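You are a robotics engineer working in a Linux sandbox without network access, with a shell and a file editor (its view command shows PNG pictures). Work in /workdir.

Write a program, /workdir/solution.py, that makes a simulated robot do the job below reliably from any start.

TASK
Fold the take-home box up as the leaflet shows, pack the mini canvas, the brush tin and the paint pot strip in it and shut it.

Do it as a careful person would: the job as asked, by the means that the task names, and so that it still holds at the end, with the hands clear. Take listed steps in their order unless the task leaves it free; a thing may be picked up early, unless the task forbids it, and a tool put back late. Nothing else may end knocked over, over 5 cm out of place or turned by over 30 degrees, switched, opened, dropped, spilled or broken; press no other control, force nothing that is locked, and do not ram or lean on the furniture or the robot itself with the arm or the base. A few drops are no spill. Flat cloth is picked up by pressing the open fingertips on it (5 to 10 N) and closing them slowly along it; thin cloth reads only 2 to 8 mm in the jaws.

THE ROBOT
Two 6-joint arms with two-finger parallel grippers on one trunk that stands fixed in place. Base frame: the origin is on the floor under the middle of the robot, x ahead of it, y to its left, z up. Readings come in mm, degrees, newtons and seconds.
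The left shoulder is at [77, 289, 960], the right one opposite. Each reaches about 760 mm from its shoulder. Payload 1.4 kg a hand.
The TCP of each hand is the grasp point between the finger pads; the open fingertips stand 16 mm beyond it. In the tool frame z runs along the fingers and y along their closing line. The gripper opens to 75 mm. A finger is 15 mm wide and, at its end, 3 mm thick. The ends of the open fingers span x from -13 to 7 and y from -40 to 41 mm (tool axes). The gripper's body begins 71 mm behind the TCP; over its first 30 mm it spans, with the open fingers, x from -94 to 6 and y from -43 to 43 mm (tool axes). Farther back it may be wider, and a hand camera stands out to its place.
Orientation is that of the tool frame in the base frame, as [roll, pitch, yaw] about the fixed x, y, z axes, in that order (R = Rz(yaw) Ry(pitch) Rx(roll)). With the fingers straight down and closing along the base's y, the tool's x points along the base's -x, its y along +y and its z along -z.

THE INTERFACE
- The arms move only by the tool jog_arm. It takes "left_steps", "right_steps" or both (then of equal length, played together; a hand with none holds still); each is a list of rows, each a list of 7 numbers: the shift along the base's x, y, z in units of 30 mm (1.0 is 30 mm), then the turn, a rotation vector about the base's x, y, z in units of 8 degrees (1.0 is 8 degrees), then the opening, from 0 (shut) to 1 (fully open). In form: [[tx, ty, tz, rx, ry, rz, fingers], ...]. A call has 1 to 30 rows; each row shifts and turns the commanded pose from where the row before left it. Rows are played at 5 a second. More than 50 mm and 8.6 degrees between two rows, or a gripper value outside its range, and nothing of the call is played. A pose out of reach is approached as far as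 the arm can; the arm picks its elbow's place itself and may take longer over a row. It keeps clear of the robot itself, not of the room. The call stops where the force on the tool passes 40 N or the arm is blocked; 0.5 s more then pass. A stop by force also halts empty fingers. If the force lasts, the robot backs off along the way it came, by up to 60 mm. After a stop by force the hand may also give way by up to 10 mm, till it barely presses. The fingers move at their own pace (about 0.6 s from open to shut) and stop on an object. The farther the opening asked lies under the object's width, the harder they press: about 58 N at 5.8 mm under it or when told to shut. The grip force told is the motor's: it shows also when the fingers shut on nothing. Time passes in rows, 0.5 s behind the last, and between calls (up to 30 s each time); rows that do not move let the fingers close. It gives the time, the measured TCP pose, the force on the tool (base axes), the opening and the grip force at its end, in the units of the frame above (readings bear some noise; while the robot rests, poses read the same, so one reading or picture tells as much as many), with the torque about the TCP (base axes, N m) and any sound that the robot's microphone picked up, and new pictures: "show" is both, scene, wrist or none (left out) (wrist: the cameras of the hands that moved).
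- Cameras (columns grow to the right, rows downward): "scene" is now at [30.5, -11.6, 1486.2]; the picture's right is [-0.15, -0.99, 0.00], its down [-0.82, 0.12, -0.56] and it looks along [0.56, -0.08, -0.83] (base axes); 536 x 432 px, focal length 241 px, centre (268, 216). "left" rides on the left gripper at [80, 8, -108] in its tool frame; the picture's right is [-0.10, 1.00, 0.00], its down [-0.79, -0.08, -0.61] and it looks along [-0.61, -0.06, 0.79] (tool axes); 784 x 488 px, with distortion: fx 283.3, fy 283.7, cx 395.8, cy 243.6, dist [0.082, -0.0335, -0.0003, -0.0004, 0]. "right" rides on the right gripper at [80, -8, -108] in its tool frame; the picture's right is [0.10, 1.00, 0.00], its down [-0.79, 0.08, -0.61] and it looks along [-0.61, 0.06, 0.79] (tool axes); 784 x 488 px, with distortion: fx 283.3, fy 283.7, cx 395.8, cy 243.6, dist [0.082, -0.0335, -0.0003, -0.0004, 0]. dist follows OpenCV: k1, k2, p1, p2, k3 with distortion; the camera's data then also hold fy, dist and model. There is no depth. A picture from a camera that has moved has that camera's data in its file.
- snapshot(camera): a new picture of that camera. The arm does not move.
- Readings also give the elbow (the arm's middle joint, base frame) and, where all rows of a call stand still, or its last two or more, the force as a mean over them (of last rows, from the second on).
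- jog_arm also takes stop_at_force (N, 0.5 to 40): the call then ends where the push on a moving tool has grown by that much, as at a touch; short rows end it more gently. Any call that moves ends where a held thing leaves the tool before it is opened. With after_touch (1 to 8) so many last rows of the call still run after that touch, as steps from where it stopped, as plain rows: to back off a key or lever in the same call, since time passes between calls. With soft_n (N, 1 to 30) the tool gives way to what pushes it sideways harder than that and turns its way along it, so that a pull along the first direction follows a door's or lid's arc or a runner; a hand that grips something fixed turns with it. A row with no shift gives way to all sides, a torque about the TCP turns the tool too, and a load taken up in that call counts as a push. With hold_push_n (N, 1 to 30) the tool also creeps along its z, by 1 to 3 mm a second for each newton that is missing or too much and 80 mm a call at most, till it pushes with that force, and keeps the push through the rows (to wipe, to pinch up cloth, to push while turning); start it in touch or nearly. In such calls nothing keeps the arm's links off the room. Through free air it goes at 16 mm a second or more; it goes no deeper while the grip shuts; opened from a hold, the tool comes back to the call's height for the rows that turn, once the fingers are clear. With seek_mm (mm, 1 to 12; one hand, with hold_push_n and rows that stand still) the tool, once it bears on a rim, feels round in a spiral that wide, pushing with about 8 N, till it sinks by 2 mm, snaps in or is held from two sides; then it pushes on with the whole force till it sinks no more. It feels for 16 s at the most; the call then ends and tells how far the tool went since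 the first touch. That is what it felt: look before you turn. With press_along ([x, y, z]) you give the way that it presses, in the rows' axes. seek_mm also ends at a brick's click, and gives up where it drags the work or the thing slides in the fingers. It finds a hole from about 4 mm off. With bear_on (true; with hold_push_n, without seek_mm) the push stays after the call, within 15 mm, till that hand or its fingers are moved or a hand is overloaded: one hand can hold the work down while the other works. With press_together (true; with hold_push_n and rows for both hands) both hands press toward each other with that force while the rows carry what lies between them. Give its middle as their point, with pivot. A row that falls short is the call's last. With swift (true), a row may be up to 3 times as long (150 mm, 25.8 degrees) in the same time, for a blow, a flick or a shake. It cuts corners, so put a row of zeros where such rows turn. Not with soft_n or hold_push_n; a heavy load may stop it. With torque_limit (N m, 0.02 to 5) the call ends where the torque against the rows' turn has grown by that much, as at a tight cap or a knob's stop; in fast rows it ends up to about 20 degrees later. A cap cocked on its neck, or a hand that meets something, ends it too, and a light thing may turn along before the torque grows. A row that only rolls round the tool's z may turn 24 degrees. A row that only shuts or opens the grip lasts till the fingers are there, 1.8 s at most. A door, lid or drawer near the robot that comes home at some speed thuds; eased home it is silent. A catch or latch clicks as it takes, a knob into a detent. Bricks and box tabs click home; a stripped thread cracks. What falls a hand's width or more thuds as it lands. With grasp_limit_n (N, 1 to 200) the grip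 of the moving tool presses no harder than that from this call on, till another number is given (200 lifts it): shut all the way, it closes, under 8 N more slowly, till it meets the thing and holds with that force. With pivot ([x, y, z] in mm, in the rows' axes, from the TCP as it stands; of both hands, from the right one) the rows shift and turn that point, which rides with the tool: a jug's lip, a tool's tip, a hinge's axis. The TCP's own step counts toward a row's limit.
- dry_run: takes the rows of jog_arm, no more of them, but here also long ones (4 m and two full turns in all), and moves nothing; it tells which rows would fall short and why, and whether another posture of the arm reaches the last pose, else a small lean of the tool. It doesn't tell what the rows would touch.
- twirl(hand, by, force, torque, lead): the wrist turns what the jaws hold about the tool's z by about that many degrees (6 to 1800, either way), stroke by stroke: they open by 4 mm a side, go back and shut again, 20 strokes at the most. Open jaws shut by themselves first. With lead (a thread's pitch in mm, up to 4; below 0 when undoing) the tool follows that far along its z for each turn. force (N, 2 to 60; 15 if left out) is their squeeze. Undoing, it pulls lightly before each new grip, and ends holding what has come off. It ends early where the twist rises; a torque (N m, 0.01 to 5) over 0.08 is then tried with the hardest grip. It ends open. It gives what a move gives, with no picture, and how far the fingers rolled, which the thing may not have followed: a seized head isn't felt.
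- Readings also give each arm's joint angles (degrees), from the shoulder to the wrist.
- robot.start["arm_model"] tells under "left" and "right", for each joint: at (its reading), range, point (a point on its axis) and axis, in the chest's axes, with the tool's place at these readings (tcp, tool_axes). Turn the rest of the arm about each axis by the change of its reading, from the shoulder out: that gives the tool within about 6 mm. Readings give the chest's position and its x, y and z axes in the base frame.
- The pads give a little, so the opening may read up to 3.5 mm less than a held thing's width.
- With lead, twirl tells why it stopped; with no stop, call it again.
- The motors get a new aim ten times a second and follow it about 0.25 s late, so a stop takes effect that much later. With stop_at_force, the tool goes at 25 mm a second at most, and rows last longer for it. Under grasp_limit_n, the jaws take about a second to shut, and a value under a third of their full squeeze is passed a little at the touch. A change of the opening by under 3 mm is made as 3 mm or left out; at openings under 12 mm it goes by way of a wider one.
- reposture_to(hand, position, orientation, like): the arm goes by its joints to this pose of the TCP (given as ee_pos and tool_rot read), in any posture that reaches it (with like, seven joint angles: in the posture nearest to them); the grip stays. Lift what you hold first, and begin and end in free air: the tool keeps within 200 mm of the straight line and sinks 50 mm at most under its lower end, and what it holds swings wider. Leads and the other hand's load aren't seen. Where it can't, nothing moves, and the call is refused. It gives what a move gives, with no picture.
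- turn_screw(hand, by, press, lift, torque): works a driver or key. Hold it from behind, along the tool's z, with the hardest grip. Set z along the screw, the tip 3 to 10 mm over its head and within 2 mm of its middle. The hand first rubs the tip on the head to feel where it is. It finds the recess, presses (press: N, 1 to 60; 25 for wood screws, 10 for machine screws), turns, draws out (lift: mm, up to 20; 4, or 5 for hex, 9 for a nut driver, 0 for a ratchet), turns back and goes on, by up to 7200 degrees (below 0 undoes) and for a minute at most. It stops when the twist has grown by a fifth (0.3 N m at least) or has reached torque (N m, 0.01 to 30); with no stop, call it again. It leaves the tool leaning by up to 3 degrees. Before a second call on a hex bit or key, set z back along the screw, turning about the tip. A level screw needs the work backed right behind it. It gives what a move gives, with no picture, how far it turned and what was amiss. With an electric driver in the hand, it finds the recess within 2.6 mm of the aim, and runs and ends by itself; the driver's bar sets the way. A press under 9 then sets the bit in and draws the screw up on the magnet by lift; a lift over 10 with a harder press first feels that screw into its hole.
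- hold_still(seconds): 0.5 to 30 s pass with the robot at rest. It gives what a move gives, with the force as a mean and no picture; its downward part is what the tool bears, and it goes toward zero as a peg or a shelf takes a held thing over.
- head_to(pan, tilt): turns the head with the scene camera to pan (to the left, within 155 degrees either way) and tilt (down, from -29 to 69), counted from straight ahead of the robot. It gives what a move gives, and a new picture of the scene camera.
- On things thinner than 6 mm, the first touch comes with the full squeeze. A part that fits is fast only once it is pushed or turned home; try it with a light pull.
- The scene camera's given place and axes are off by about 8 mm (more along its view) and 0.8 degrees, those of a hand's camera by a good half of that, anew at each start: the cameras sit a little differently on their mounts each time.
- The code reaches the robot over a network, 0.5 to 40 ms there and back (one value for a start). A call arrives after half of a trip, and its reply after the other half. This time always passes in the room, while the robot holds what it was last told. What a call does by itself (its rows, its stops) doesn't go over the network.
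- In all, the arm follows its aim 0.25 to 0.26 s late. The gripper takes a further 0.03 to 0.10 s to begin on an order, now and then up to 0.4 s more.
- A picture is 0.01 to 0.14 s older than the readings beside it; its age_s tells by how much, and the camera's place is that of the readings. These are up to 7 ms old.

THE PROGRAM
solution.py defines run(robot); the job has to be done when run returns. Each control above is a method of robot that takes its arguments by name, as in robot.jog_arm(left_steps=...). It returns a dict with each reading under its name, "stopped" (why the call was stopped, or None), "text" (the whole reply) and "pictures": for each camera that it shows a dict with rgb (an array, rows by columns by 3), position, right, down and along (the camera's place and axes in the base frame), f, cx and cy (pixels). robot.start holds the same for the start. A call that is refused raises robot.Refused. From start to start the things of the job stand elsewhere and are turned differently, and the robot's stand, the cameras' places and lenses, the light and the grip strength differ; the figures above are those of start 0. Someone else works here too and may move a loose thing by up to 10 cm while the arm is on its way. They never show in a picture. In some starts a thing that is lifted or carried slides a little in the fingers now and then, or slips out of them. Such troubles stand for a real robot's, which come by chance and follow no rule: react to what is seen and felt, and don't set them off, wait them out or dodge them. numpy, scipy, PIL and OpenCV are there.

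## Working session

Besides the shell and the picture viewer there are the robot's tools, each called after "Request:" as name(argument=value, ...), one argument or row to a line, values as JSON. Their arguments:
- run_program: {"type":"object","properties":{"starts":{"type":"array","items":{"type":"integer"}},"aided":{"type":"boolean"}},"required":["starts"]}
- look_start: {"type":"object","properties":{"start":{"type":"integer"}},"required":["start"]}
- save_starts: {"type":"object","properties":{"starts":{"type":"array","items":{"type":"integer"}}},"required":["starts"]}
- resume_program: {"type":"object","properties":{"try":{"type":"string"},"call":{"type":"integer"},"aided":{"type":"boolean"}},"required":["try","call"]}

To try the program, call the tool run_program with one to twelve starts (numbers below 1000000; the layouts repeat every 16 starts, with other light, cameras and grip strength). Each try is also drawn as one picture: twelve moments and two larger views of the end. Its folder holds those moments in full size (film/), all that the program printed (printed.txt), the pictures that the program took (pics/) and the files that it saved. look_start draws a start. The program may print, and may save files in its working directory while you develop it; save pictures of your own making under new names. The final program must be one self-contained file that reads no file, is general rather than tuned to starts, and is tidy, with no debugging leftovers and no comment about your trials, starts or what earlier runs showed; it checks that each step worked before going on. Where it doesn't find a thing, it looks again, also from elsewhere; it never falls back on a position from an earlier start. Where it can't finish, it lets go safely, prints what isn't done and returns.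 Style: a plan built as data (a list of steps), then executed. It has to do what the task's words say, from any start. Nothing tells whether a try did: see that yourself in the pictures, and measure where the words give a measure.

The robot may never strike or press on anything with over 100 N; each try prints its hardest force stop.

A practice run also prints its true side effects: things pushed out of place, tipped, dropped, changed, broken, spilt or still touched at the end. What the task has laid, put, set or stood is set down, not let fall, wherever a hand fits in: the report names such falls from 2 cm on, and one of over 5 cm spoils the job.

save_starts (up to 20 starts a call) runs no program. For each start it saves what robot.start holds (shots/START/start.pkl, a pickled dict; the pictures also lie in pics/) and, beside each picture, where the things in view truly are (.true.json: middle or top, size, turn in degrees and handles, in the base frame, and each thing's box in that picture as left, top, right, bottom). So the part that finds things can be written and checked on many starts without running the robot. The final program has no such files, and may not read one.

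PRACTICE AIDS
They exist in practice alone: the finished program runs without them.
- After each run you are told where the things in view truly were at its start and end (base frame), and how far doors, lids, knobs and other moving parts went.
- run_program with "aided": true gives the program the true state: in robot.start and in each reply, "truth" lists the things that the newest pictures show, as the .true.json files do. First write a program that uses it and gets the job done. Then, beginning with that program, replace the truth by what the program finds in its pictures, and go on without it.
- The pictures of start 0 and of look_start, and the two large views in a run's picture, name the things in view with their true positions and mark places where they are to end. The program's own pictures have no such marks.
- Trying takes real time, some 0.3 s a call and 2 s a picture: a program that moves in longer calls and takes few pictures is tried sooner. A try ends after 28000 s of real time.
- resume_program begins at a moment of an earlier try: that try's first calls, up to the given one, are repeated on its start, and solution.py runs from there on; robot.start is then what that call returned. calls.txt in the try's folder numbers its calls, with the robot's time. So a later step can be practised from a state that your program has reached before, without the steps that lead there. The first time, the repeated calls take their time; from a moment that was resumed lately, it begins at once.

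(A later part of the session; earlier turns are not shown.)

```bash
cd /workdir/runs; for r in 047 048 049 050 051; do echo "--- $r"; awk '/^RESUME/{f=1;next} f' ${r}_start3/solution.py | cut -c1-230 | head -3; cut -c1-140 ${r}_start3/printed.txt | (head -2; echo ...; tail -2); done; echo; cut -c1-170 051_start3/printed.txt; awk '/def bend_top\(/{f=1} /^import pickle/{f=0} f' 051_start3/solution.py | head -50
```

```text
--- 047
def test(job):
    rig=job.rig; h='left'
    def show(tag,hh='left'):
310 near r 21.7,-54.8,19.5 e=-0,1,-0/0,-0,-0 F=-0,1,1 g=0.0/35 sideN=87 sideF=87 fearN=90 fearF=90 bearN=86 bearF=81 front=90 top=45 inner=1
313 push r 22.3,-79.5,21.6 e=1,-6,3/-1,0,1 F=-0,3,1 g=0.0/34 top=47 box=388,-147,731,-175,0
...
--- 048
def once(job,h,name,aim):
    job.look(); job.stroke(h,name,aim); job.tell(h,'rest')
STEPS=[('park','right'),('release','left'),('park','left'),('drag','right',(10,0),(385,-160)),(once,'right','top',45),('park','right'),('ck','p'),('curl','left',104),('park','left'),('drag','right',(10,0),(385,-150)),('ck','c'),('
185 dragged r 16.9,-3.8,2.9 e=0,0,0/0,0,0 F=-2,0,0 g=75.0/0 sideN=81 sideF=78 fearN=83 fearF=75 bearN=86 bearF=82 box=392,-164,731,-179,0
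stroke top from 1 to 40 tilt 40 lean 0 side -1 score 38
...
--- 049
def once(job,h,name,aim):
    job.look(); job.stroke(h,name,aim); job.tell(h,'rest')
STEPS=[('park','right'),('release','left'),('park','left'),('drag','right',(10,0),(385,-160)),('ck','d'),(once,'right','top',45),('park','right'),('ck','p'),('curl','left',104),('park','left'),('ck','c')]
185 dragged r 14.9,-3.2,3.1 e=0,-0,0/0,0,0 F=-2,-0,-1 g=75.0/0 sideN=81 sideF=78 fearN=83 fearF=75 bearN=86 bearF=82 box=390,-163,731,-178,0
CKPT d 186
...
--- 050
STEPS=[('prop','left','right'),('hold','right',(18,20),22,22),('ck','h'),('roll','left'),('ck','w')]
def run(robot): dev(robot, STEPS)
194 lifted r 87.9,15.0,48.6 e=5,2,-4/-0,-0,0 F=1,0,0 g=2.1/50 sideN=86 sideF=78 fearN=83 fearF=75 bearN=86 bearF=82 back=2 box=385,-161,749,
199 under l 6.2,-190.8,13.2 e=-3,-1,-1/-1,0,1 F=1,-2,2 g=0.0/38 box=380,-170,748,-179,6
...
--- 051
STEPS=[('prop','left','right'),('ck','p'),('hold','right',(22,-124),14,18),('bend_top','left'),('ck','b'),('rise','right'),('hold','right',(18,20),22,22),('ck','h'),('roll','left'),('ck','w')]
def run(robot): dev(robot, STEPS)
194 lifted r 87.9,14.4,50.0 e=5,2,-2/-0,0,0 F=1,0,0 g=2.1/50 sideN=85 sideF=78 fearN=83 fearF=75 bearN=86 bearF=82 back=2 box=386,-162,749,-
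199 under l 6.7,-193.1,12.0 e=-4,-3,-2/-1,0,1 F=2,-2,2 g=0.0/39 box=381,-171,748,-179,6
...

194 lifted r 87.9,14.4,50.0 e=5,2,-2/-0,0,0 F=1,0,0 g=2.1/50 sideN=85 sideF=78 fearN=83 fearF=75 bearN=86 bearF=82 back=2 box=386,-162,749,-177,6
199 under l 6.7,-193.1,12.0 e=-4,-3,-2/-1,0,1 F=2,-2,2 g=0.0/39 box=381,-171,748,-179,6
CKPT p 201
205 hold r 22.2,-126.5,3.0 e=-0,-1,-1/0,-0,0 F=4,0,21 g=0.0/38 sideN=81 top=14 inner=12 back=-0 box=383,-174,732,-179,0
220 up l 18.2,-147.9,45.9 e=-0,1,3/1,1,-1 F=0,-2,1 g=0.0/39 sideF=80 top=82 inner=9
CKPT b 222
227 hold r 16.1,20.5,3.2 e=-2,0,-1/0,0,-0 F=1,2,25 g=0.0/38 sideN=79 top=46 inner=1
CKPT h 227
248 up l 14.9,-100.5,49.7 e=-4,3,4/1,0,-0 F=-2,-4,7 g=0.0/39 sideF=74 fearN=88 fearF=88 front=82 box=382,-177,731,-179,0
CKPT u 248
250 open l 17.9,-89.7,62.3 e=-0,-3,-4/-1,-1,0 F=1,-2,-2 g=50.1/0 fearF=86 front=79 top=51
252 curl 60 l 18.4,-83.3,59.7 e=-0,-2,-3/-0,-1,-0 F=2,-3,2 g=50.3/0 sideF=76 fearF=92 front=80 top=62 inner=4
254 curl 75 l 17.7,-81.1,57.7 e=-1,-3,-0/-1,-0,0 F=2,-2,4 g=47.5/1 sideF=78 fearN=94 fearF=98 front=82 top=68 inner=7
256 curl 90 l 18.6,-75.6,55.2 e=0,1,3/0,-1,1 F=2,-1,6 g=47.6/2 sideN=83 sideF=81 fearN=105 fearF=110 front=88 top=70 inner=9
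258 curl 100 l 16.4,-77.5,45.0 e=-2,-1,-4/-1,-0,0 F=2,1,9 g=45.1/2 sideN=91 sideF=92 fearN=104 fearF=108 front=86 top=89 inner=13
260 curl 110 l 16.5,-77.0,44.9 e=-2,-0,1/-0,-0,1 F=2,1,12 g=45.2/2 
262 curl 120 l 16.5,-76.2,44.7 e=-2,1,6/0,-0,1 F=3,1,14 g=42.0/4 fearF=106 inner=14
264 curl 130 l 17.4,-76.1,44.3 e=-1,3,11/0,-0,0 F=2,-1,13 g=40.5/13 fearN=102 top=87 inner=18
266 curl 145 l 17.5,-77.2,44.7 e=-1,4,17/1,-1,0 F=0,0,13 g=34.3/13 fearN=101 fearF=104 top=75 inner=37
268 curl 160 l 17.6,-83.2,29.4 e=-1,2,4/0,-1,0 F=2,-1,5 g=24.5/0 sideF=90 fearN=90 fearF=90 front=89 top=96 inner=53
   ! 269 stopped in row 4 (left hand): the held thing left the tool; the commanded pose is now the  []
270 curl 170 l 15.9,-84.2,28.9 e=-0,1,1/0,0,0 F=1,-2,2 g=17.9/7 inner=64
272 curl 180 l 16.5,-85.2,27.8 e=-2,5,6/2,1,-0 F=-2,5,2 g=15.8/29 sideN=89 top=88 inner=75
CKPT w 272
sideN=89 sideF=89 fearN=90 fearF=90 bearN=86 bearF=82 front=89 top=88 inner=75 box=382,-177,731,-179,0
    def bend_top(self, h):
        """Turns the end of the front up while the front wall is held flat."""
        self.look()
        R = tool(lean(58, (0, 1)), X)

        def lift(top):
            return self.pose(self.touch('inner', [18, -186], R, floor=12, front=0, top=top, inner=0), R, 0)

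        self.rig.follow(h, [lift(a) for a in np.linspace(28, 88, 7)], 10, tries=2)
        self.rig.picture(h); self.tell(h, 'up')
        self.rig.robot.hold_still(seconds=3)
        self.rig.move({h: [lift(a) for a in (70, 50, 30)]}, speed=15)
        self.angle['top'] = 42

    def roll(self, h):
        """Raises the front wall, rolls the wall top and the inner wall over the ears and squeezes."""
        self.look()
        R, rest = tool(lean(58, (0, 1)), X), self.angle['top']

        def lift(front, out):
            return self.pose(np.maximum(self.point('front', [18, -91.6 - out, -4], front=front)[0], [-99, -999, 9]), R, 0)

        def span(front, curl, opened=1.0, push=0):
            top = min(curl, 92)
            upper = self.point('inner', [18, -187, -1], front=front, top=top, inner=curl - top)[0]
            lower = self.point('front', [18, -np.interp(curl, [100, 135, 180], [136, 120, 112]), -1], front=front)[0]
            tilt, gap = np.clip(np.degrees(np.arctan2(*(upper - lower)[:0:-1])), 0, 58), np.linalg.norm(upper - lower)
            return self.fork(lower, tilt, gap * opened, 0, [(upper, push * unit([0, -0.42, -0.9]))])

        self.rig.follow(h, [lift(f, out) for f, out in ((0, 68), (4, 62), (9, 58), (15, 54), (24, 50), (34, 48), (45, 46), (56, 45), (67, 45), (77, 45), (84, 45))], 8, tries=2)
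        self.rig.picture(h); self.tell(h, 'up')
        self.ck('u')
        self.rig.move({h: [span(84, rest, s) for s in (0.2, 0.4, 0.6, 0.8, 1)]}, speed=8)
        self.rig.picture(h); self.tell(h, 'open')
        for curl, push in ((60, 1), (75, 3), (90, 5), (100, 9), (110, 12), (120, 12), (130, 9), (145, 6), (160, 4), (170, 3), (180, 3)):
            self.rig.move({h: [span(86, curl, 1, push)] * 4}, speed=8)
            self.rig.picture(h); self.tell(h, f'curl {curl}')
        self.angle.update(front=90, top=90, inner=90)
```

```bash
cd /workdir/runs; for r in 065 066 067 068 072 073 074 075; do echo "--- $r"; awk '/^RESUME/{f=1;next} f' ${r}_start3/solution.py | cut -c1-330 | head -8; done; for r in 067 074 075; do echo "--- $r"; cut -c1-150 ${r}_start3/printed.txt; done
```

```text
--- 065
STEPS=[('park','left'),('crease','right','sideF',20,375),('crease','right','wingF',20,375),('crease','right','flap',20,385),('crease','right','sideN',20,405),('crease','right','wingN',20,405),('ck','b'),
  ('crease','right','sideN',74,405),('crease','right','wingN',90,405),('crease','right','sideF',74,375),('crease','right','wingF',90,375),('crease','right','flap',90,385),('ck','c')]
def run(robot): dev(robot, STEPS)
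--- 066
STEPS=[('rise','right'),('hold','left',(25,30),30,15),('raise_lid','right'),('ck','r'),('shut_lid','right'),('ck','s')]
def run(robot): dev(robot, STEPS)
--- 067
def lim(job):
    job.rig.move({'right':[job.rig.arm['right'].true()]}, grasp_limit_n=200)
STEPS=[('rise','right'),(lim,),('steady','left',-86.4),('tuck','right','bearN',95),('let_go','left'),('steady','left'),('tuck','right','bearF',95),('ck','e'),('crease','right','wingF',92),('ck','f'),('let_go','left'),('park','left'),('crease','right','wingN',92,405),('ck','w')]
def run(robot): dev(robot, STEPS)
--- 068
STEPS=[('crease','right','wingF',92,380),('place','right',385,-160),('rise','right'),('steady','left'),('ck','a'),('raise_lid','right'),('ck','r'),('shut_lid','right'),('ck','s')]
def run(robot): dev(robot, STEPS)
--- 072
STEPS=[('rise','left'),('block','left'),('ck','b'),('shut_lid','right'),('ck','s')]
def run(robot): dev(robot, STEPS)
--- 073
def flatten(job):
    R=tool(-Z,X); h='right'
    job.approach(h, job.pose([0,300,30],R),0,clear=70,gap=0)
    way=[job.pose([0,316+36*cos(a)-3,2+36*sin(a)+3*cos(a)],R,0,[(np.array([0,316+36*cos(a),36*sin(a)]),np.array([0,sin(a),-cos(a)])*min(7,(90-a)/8))]) for a in np.linspace(88,0,10)]
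    job.rig.move({h:way},speed=6,settle=1); job.rig.picture('scene'); job.tell(h,'flat')
    job.rig.robot.hold_still(seconds=3)
    job.rig.move({h:[job.pose([0,335,35],R),job.pose([0,315,75],R)]},speed=8); job.rig.picture('scene'); job.tell(h,'flat')
    job.angle['flap']=50
--- 074
STEPS=[('crease','right','flap',55),('ck','a'),('raise_lid','right'),('ck','r'),('let_go','left'),('block','left'),('ck','b'),('shut_lid','right','left'),('ck','s')]
def run(robot): dev(robot, STEPS)
--- 075
STEPS=[('shut_lid','right','left'),('ck','s')]
def run(robot): dev(robot, STEPS)
--- 067
386 steady l -86.6,-59.8,40.6 e=0,-0,1/-0,-0,-0 F=-0,2,3 g=2.4/22 sideN=90 sideF=90 fearN=90 fearF=90 bearN=85 bearF=81 front=90 top=92 inner=87 flap=
390 grip (-1, 0, 0) r 56.0,90.7,31.3 e=-0,-1,-1/-0,0,-0 F=0,-1,1 g=2.1/50 
393 top r 77.5,58.8,31.5 e=-2,-1,-1/0,0,-2 F=-4,1,0 g=2.1/50 bearN=162
403 steady l 88.7,-61.2,38.3 e=2,-1,-2/-0,0,-0 F=2,-1,9 g=2.4/21 bearN=96 box=380,-158,731,-176,0
407 grip (1, 0, 0) r -42.5,93.3,38.9 e=-4,-2,6/-1,1,-0 F=0,-1,0 g=2.1/49 
410 top r -74.4,43.6,37.2 e=-1,3,5/1,1,0 F=3,4,5 g=2.0/50 bearF=164
CKPT e 413
stroke wingF from 0 to 59 tilt 56 lean 0 side 1 score 53
   ! 417 stopped in row 3 (right hand): the force on the tool passed its limit at 40 N (the reading []
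419 top r -83.3,212.4,19.5 e=12,-2,-4/0,-1,-0 F=2,-1,14 g=35.1/0 bearF=97
stroke wingF from 0 to 59 tilt 56 lean 0 side 1 score 53
   ! 426 stopped in row 11 (right hand): the arm was blocked; the commanded pose is now the measure []
427 top r -95.1,205.9,20.4 e=-1,0,0/0,0,0 F=-1,-0,-1 g=36.7/0 box=380,-161,731,-178,0
stroke wingF from 0 to 59 tilt 56 lean 0 side 1 score 53
   ! 434 stopped in row 11 (right hand): the arm was blocked; the commanded pose is now the measure []
435 top r -91.0,211.6,20.6 e=-0,0,0/-0,-0,-0 F=-1,0,1 g=36.7/0 
stroke wingF from 0 to 59 tilt 56 lean 0 side 1 score 53
   ! 442 stopped in row 11 (right hand): the arm was blocked; the commanded pose is now the measure []
443 top r -91.9,214.2,21.0 e=-1,0,1/0,0,-0 F=1,-0,2 g=37.4/0 wingF=8
stroke wingF from 8 to 59 tilt 56 lean 0 side 1 score 53
   ! 450 stopped in row 11 (right hand): the arm was blocked; the commanded pose is now the measure []
451 top r -91.1,214.6,21.5 e=1,-0,-2/-0,-1,0 F=-1,-1,-1 g=37.6/0 wingF=31
stroke wingF from 31 to 154 tilt 44 lean 0 side 1 score 151
   ! 458 stopped in row 18 (right hand): the arm was blocked; the commanded pose is now the measure []
   ! 459 stopped in row 1 (right hand): the held thing left the tool; the commanded pose is now the []
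460 top r -71.0,214.5,16.5 e=-4,0,4/0,1,0 F=-0,-0,0 g=7.7/1 wingF=127
CKPT f 463
473 dragged r 12.8,36.3,2.9 e=-1,6,0/1,1,1 F=3,1,2 g=75.0/0 sideF=92 bearF=90 wingF=76 box=419,-159,731,-177,0
stroke wingN from 0 to 47 tilt 44 lean 0 side -1 score 42
   ! 479 stopped in row 4 (right hand): the force on the tool passed its limit at 40 N (the reading []
481 top r 101.9,215.9,17.2 e=-7,-1,-2/0,2,1 F=4,-0,14 g=35.4/0 
490 dragged r -0.5,28.3,9.2 e=1,-1,6/-0,0,0 F=-1,0,-1 g=75.0/0 box=404,-161,731,-178,0
stroke wingN from 0 to 47 tilt 44 lean 0 side -1 score 42
497 top r 97.5,213.0,17.3 e=3,-1,-3/-0,0,0 F=4,-1,15 g=34.9/0 
stroke wingN from 0 to 47 tilt 44 lean 0 side -1 score 41
504 top r 95.6,215.9,19.5 e=1,1,-0/0,0,0 F=5,-0,16 g=41.3/18 wingN=47 box=406,-160,732,-177,0
stroke wingN from 23 to 146 tilt 35 lean 0 side 1 score 145
513 top r 85.1,214.8,18.4 e=20,-0,10/-0,-5,0 F=6,1,25 g=43.8/6 flap=93 wingN=72
stroke wingN from 40 to 154 tilt 35 lean 0 side -1 score 153
521 top r 57.8,215.0,9.1 e=1,-0,1/-0,-0,0 F=5,0,24 g=12.8/12 wingN=152 box=412,-156,732,-175,0
stroke wingN from 88 to 162 tilt 30 lean 0 side 1 score 163
529 top r 53.3,215.5,7.9 e=3,1,0/0,-1,-0 F=4,1,22 g=14.6/11 wingN=156
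CKPT w 532
sideN=90 sideF=91 fearN=90 fearF=90 bearN=96 bearF=89 front=90 top=92 inner=87 flap=93 wingN=93 wingF=76 box=412,-155,732,-175,0
--- 074
stroke flap from 25 to 104 tilt 35 lean 0 side 1 score 103
575 top r -6.1,309.6,15.1 e=-5,2,1/-0,2,-2 F=7,7,28 g=34.6/0 sideN=90 sideF=91 fearN=90 fearF=90 bearN=96 bearF=86 front=90 top=92 inner=87 back=-2 li
stroke flap from 44 to 104 tilt 25 lean 0 side 1 score 106
582 top r -4.5,302.4,12.0 e=-4,0,-0/1,1,0 F=2,5,25 g=34.9/0 flap=105 wingF=90
stroke flap from 44 to 104 tilt 25 lean 0 side 1 score 106
589 top r 0.5,299.8,12.3 e=1,-2,0/0,-0,-0 F=1,4,25 g=36.3/0 flap=106
stroke flap from 44 to 104 tilt 25 lean 0 side 1 score 106
596 top r 0.9,301.1,12.4 e=1,-1,0/0,-0,0 F=0,4,24 g=35.5/0 box=382,-90,735,-175,0
stroke flap from 44 to 104 tilt 25 lean 0 side 1 score 106
602 top r -0.3,301.4,12.2 e=1,-1,0/1,-0,-0 F=0,5,25 g=35.1/0 
stroke flap from 44 to 104 tilt 25 lean 0 side 1 score 106
608 top r -2.5,303.6,12.3 e=-1,1,0/1,-0,-0 F=1,4,24 g=35.1/0 flap=104
CKPT a 611
616 grip r -1.4,333.5,20.0 e=1,-1,0/-0,-1,-0 F=2,-1,3 g=2.1/50 flap=44
620 up r -2.0,80.1,249.3 e=-3,-4,4/-0,1,0 F=1,1,2 g=2.1/50 bearF=89 back=80 lid=12 flap=33 box=382,-87,734,-174,1
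CKPT r 623
630 block l 0.1,-80.1,55.3 e=-1,0,1/1,0,-0 F=1,-0,14 g=74.6/0 back=30 lid=-1 flap=42 box=383,-90,731,-175,0
CKPT b 630
635 T29 r -8.3,326.0,56.3 e=-6,2,7/1,2,-0 F=-1,2,-1 g=75.0/0 back=14 lid=-4 flap=44
638 T54 r -8.6,264.6,127.9 e=-7,1,8/1,2,-0 F=-2,3,-1 g=75.0/0 back=24 lid=-1 flap=57
641 T80 r -3.2,177.4,168.6 e=-2,-2,8/0,1,0 F=1,0,-0 g=75.0/1 back=50 lid=4 flap=44
644 T105 r -0.9,95.0,159.1 e=-0,-2,3/-0,0,-0 F=3,0,1 g=75.0/0 back=70 lid=8 flap=63
647 T117 r 1.3,77.4,155.6 e=2,3,16/1,1,0 F=7,4,12 g=75.0/0 back=80 lid=2
650 T130 r 6.5,73.2,152.9 e=6,6,48/0,1,0 F=13,9,27 g=75.1/0 bearF=96 back=91 lid=-12 flap=66
   ! 652 stopped in row 2 (right hand): the force on the tool passed its limit at 43 N (the reading []
654 T142 r 6.4,120.2,158.3 e=0,0,0/0,0,0 F=0,-0,2 g=75.0/0 bearF=97 back=68 lid=2 flap=60 box=378,-50,731,-173,0
CKPT l 654
659 low r 12.1,271.9,52.0 e=5,-1,-10/1,-1,0 F=-4,0,-1 g=75.0/0 back=26 lid=-3 flap=53 box=308,148,736,-162,3
   ! 660  ['heard: thud']
662 y-112 l -34.4,103.9,61.5 e=2,-2,-4/-1,-0,0 F=-1,1,-1 g=74.9/0 flap=48 box=183,322,734,-146,2
664 y-104 l -36.6,125.4,65.8 e=-1,5,-0/1,0,-0 F=-0,-1,2 g=74.9/0 box=179,326,733,-146,1
666 y-95 l -34.3,142.3,69.3 e=-1,11,3/3,0,-1 F=-1,-0,2 g=74.9/0 box=177,328,732,-146,0
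668 y-85 l -32.2,152.4,69.8 e=-1,10,3/3,0,-1 F=0,-1,1 g=74.9/0 
670 y-75 l -27.0,166.0,71.8 e=-1,12,5/3,0,-1 F=-0,-0,2 g=74.9/0 box=175,330,732,-145,0
672 lid74 r 12.3,281.5,46.9 e=-0,-17,-13/-1,-0,1 F=4,1,1 g=75.0/0 flap=46 box=166,342,735,-145,2
674 lid80 r 15.7,288.9,34.5 e=2,-12,-22/0,-1,1 F=5,1,1 g=75.0/0 back=20 flap=44 box=165,346,737,-145,3
676 lid84 r 16.4,290.5,27.6 e=3,-9,-26/1,-1,0 F=5,1,1 g=75.0/0 back=17 lid=-4
679 F10 r 25.1,318.2,11.0 e=15,19,-38/6,-4,-0 F=5,1,1 g=75.0/0 back=9 box=167,346,737,-146,3
681 F16 r 22.3,323.1,4.3 e=16,24,-45/9,-5,0 F=3,-0,6 g=74.8/0 back=7
CKPT m 682
684 off r 20.0,300.5,115.3 e=-2,1,-5/1,-0,-0 F=-1,-1,-1 g=75.0/0 back=13 lid=-3 box=163,347,731,-143,1
686 off r 20.0,300.5,115.3 e=-2,1,-5/1,-0,-0 F=-1,-1,-1 g=75.0/0 
CKPT s 686
sideN=90 sideF=91 fearN=90 fearF=90 bearN=96 bearF=96 front=90 top=92 inner=87 back=13 lid=-3 flap=44 wingN=93 wingF=90 box=163,347,731,-143,0
--- 075
636 T29 r -6.4,323.3,53.7 e=-4,-1,5/0,1,-0 F=-1,2,-2 g=75.0/0 sideN=90 sideF=91 fearN=90 fearF=90 bearN=96 bearF=89 front=90 top=92 inner=88 back=30 f
639 T54 r -7.9,261.1,127.2 e=-6,-2,7/-0,2,0 F=-2,4,0 g=75.0/0 lid=2
642 T80 r 0.1,171.6,162.3 e=1,-7,2/-1,0,0 F=1,0,-2 g=75.0/0 back=72 lid=6
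645 T105 r 0.4,94.9,155.9 e=1,-2,-1/-0,-0,0 F=3,2,-1 g=74.9/0 back=90 lid=14
648 T117 r 0.3,72.2,138.1 e=1,-2,-1/-0,0,-0 F=3,2,0 g=74.9/0 lid=26
651 T130 r 2.6,61.5,104.6 e=3,-6,-1/-1,-0,0 F=3,-0,1 g=75.0/0 bearF=92 lid=39
654 T142 r -0.9,62.3,78.7 e=-1,-7,1/-1,0,1 F=-0,0,3 g=75.0/0 lid=50
CKPT l 654
659 low r -1.3,66.8,61.3 e=-1,-0,-1/1,0,0 F=-3,-0,0 g=75.0/0 lid=64 box=381,-87,731,-174,0
661 y-112 l -0.6,-120.4,60.9 e=-0,-8,-5/-1,-0,0 F=-1,-3,1 g=74.8/0 flap=43
663 y-104 l -0.1,-114.3,58.1 e=0,-10,-8/-2,-0,0 F=-1,-4,0 g=74.8/0 lid=63 flap=57
665 y-95 l -1.8,-77.8,66.1 e=-1,4,0/1,0,-0 F=-2,-2,1 g=74.9/0 lid=56 flap=100 box=379,-74,731,-174,0
667 y-85 l -1.9,-63.4,66.9 e=-1,5,1/1,0,-0 F=-1,-3,-0 g=74.9/0 lid=55 flap=115 box=379,-71,731,-174,0
669 y-75 l -2.1,-54.8,67.9 e=-1,2,2/1,0,-0 F=4,-9,2 g=74.8/0 flap=125 box=378,-69,731,-174,0
671 lid74 r -1.4,73.3,71.0 e=0,-6,11/-2,0,0 F=1,6,6 g=74.9/0 
673 lid80 r -1.3,72.9,71.4 e=0,-5,15/-2,0,0 F=1,7,10 g=74.9/0 bearF=93 lid=57 flap=123
675 lid84 r -0.2,70.2,66.8 e=0,-6,12/-3,-0,0 F=4,7,16 g=74.9/0 lid=64 flap=118
678 F10 r -2.2,70.1,44.8 e=-1,4,-4/0,-0,-0 F=1,2,13 g=75.0/0 bearN=90 bearF=90 lid=92 flap=88 box=379,-77,731,-174,0
680 F16 r -2.3,70.2,45.3 e=-1,4,-4/1,-0,-0 F=1,1,18 g=75.0/0 
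CKPT m 681
683 off r -5.2,70.7,120.6 e=-4,4,0/1,1,0 F=-0,1,-2 g=75.0/0 back=88 lid=94 flap=86
685 off r -5.2,70.7,120.6 e=-4,4,0/1,1,0 F=-0,1,-2 g=75.0/0 
CKPT s 685
sideN=90 sideF=91 fearN=90 fearF=90 bearN=90 bearF=90 front=90 top=92 inner=88 back=88 lid=94 flap=86 wingN=92 wingF=90 box=379,-77,731,-174,0
```

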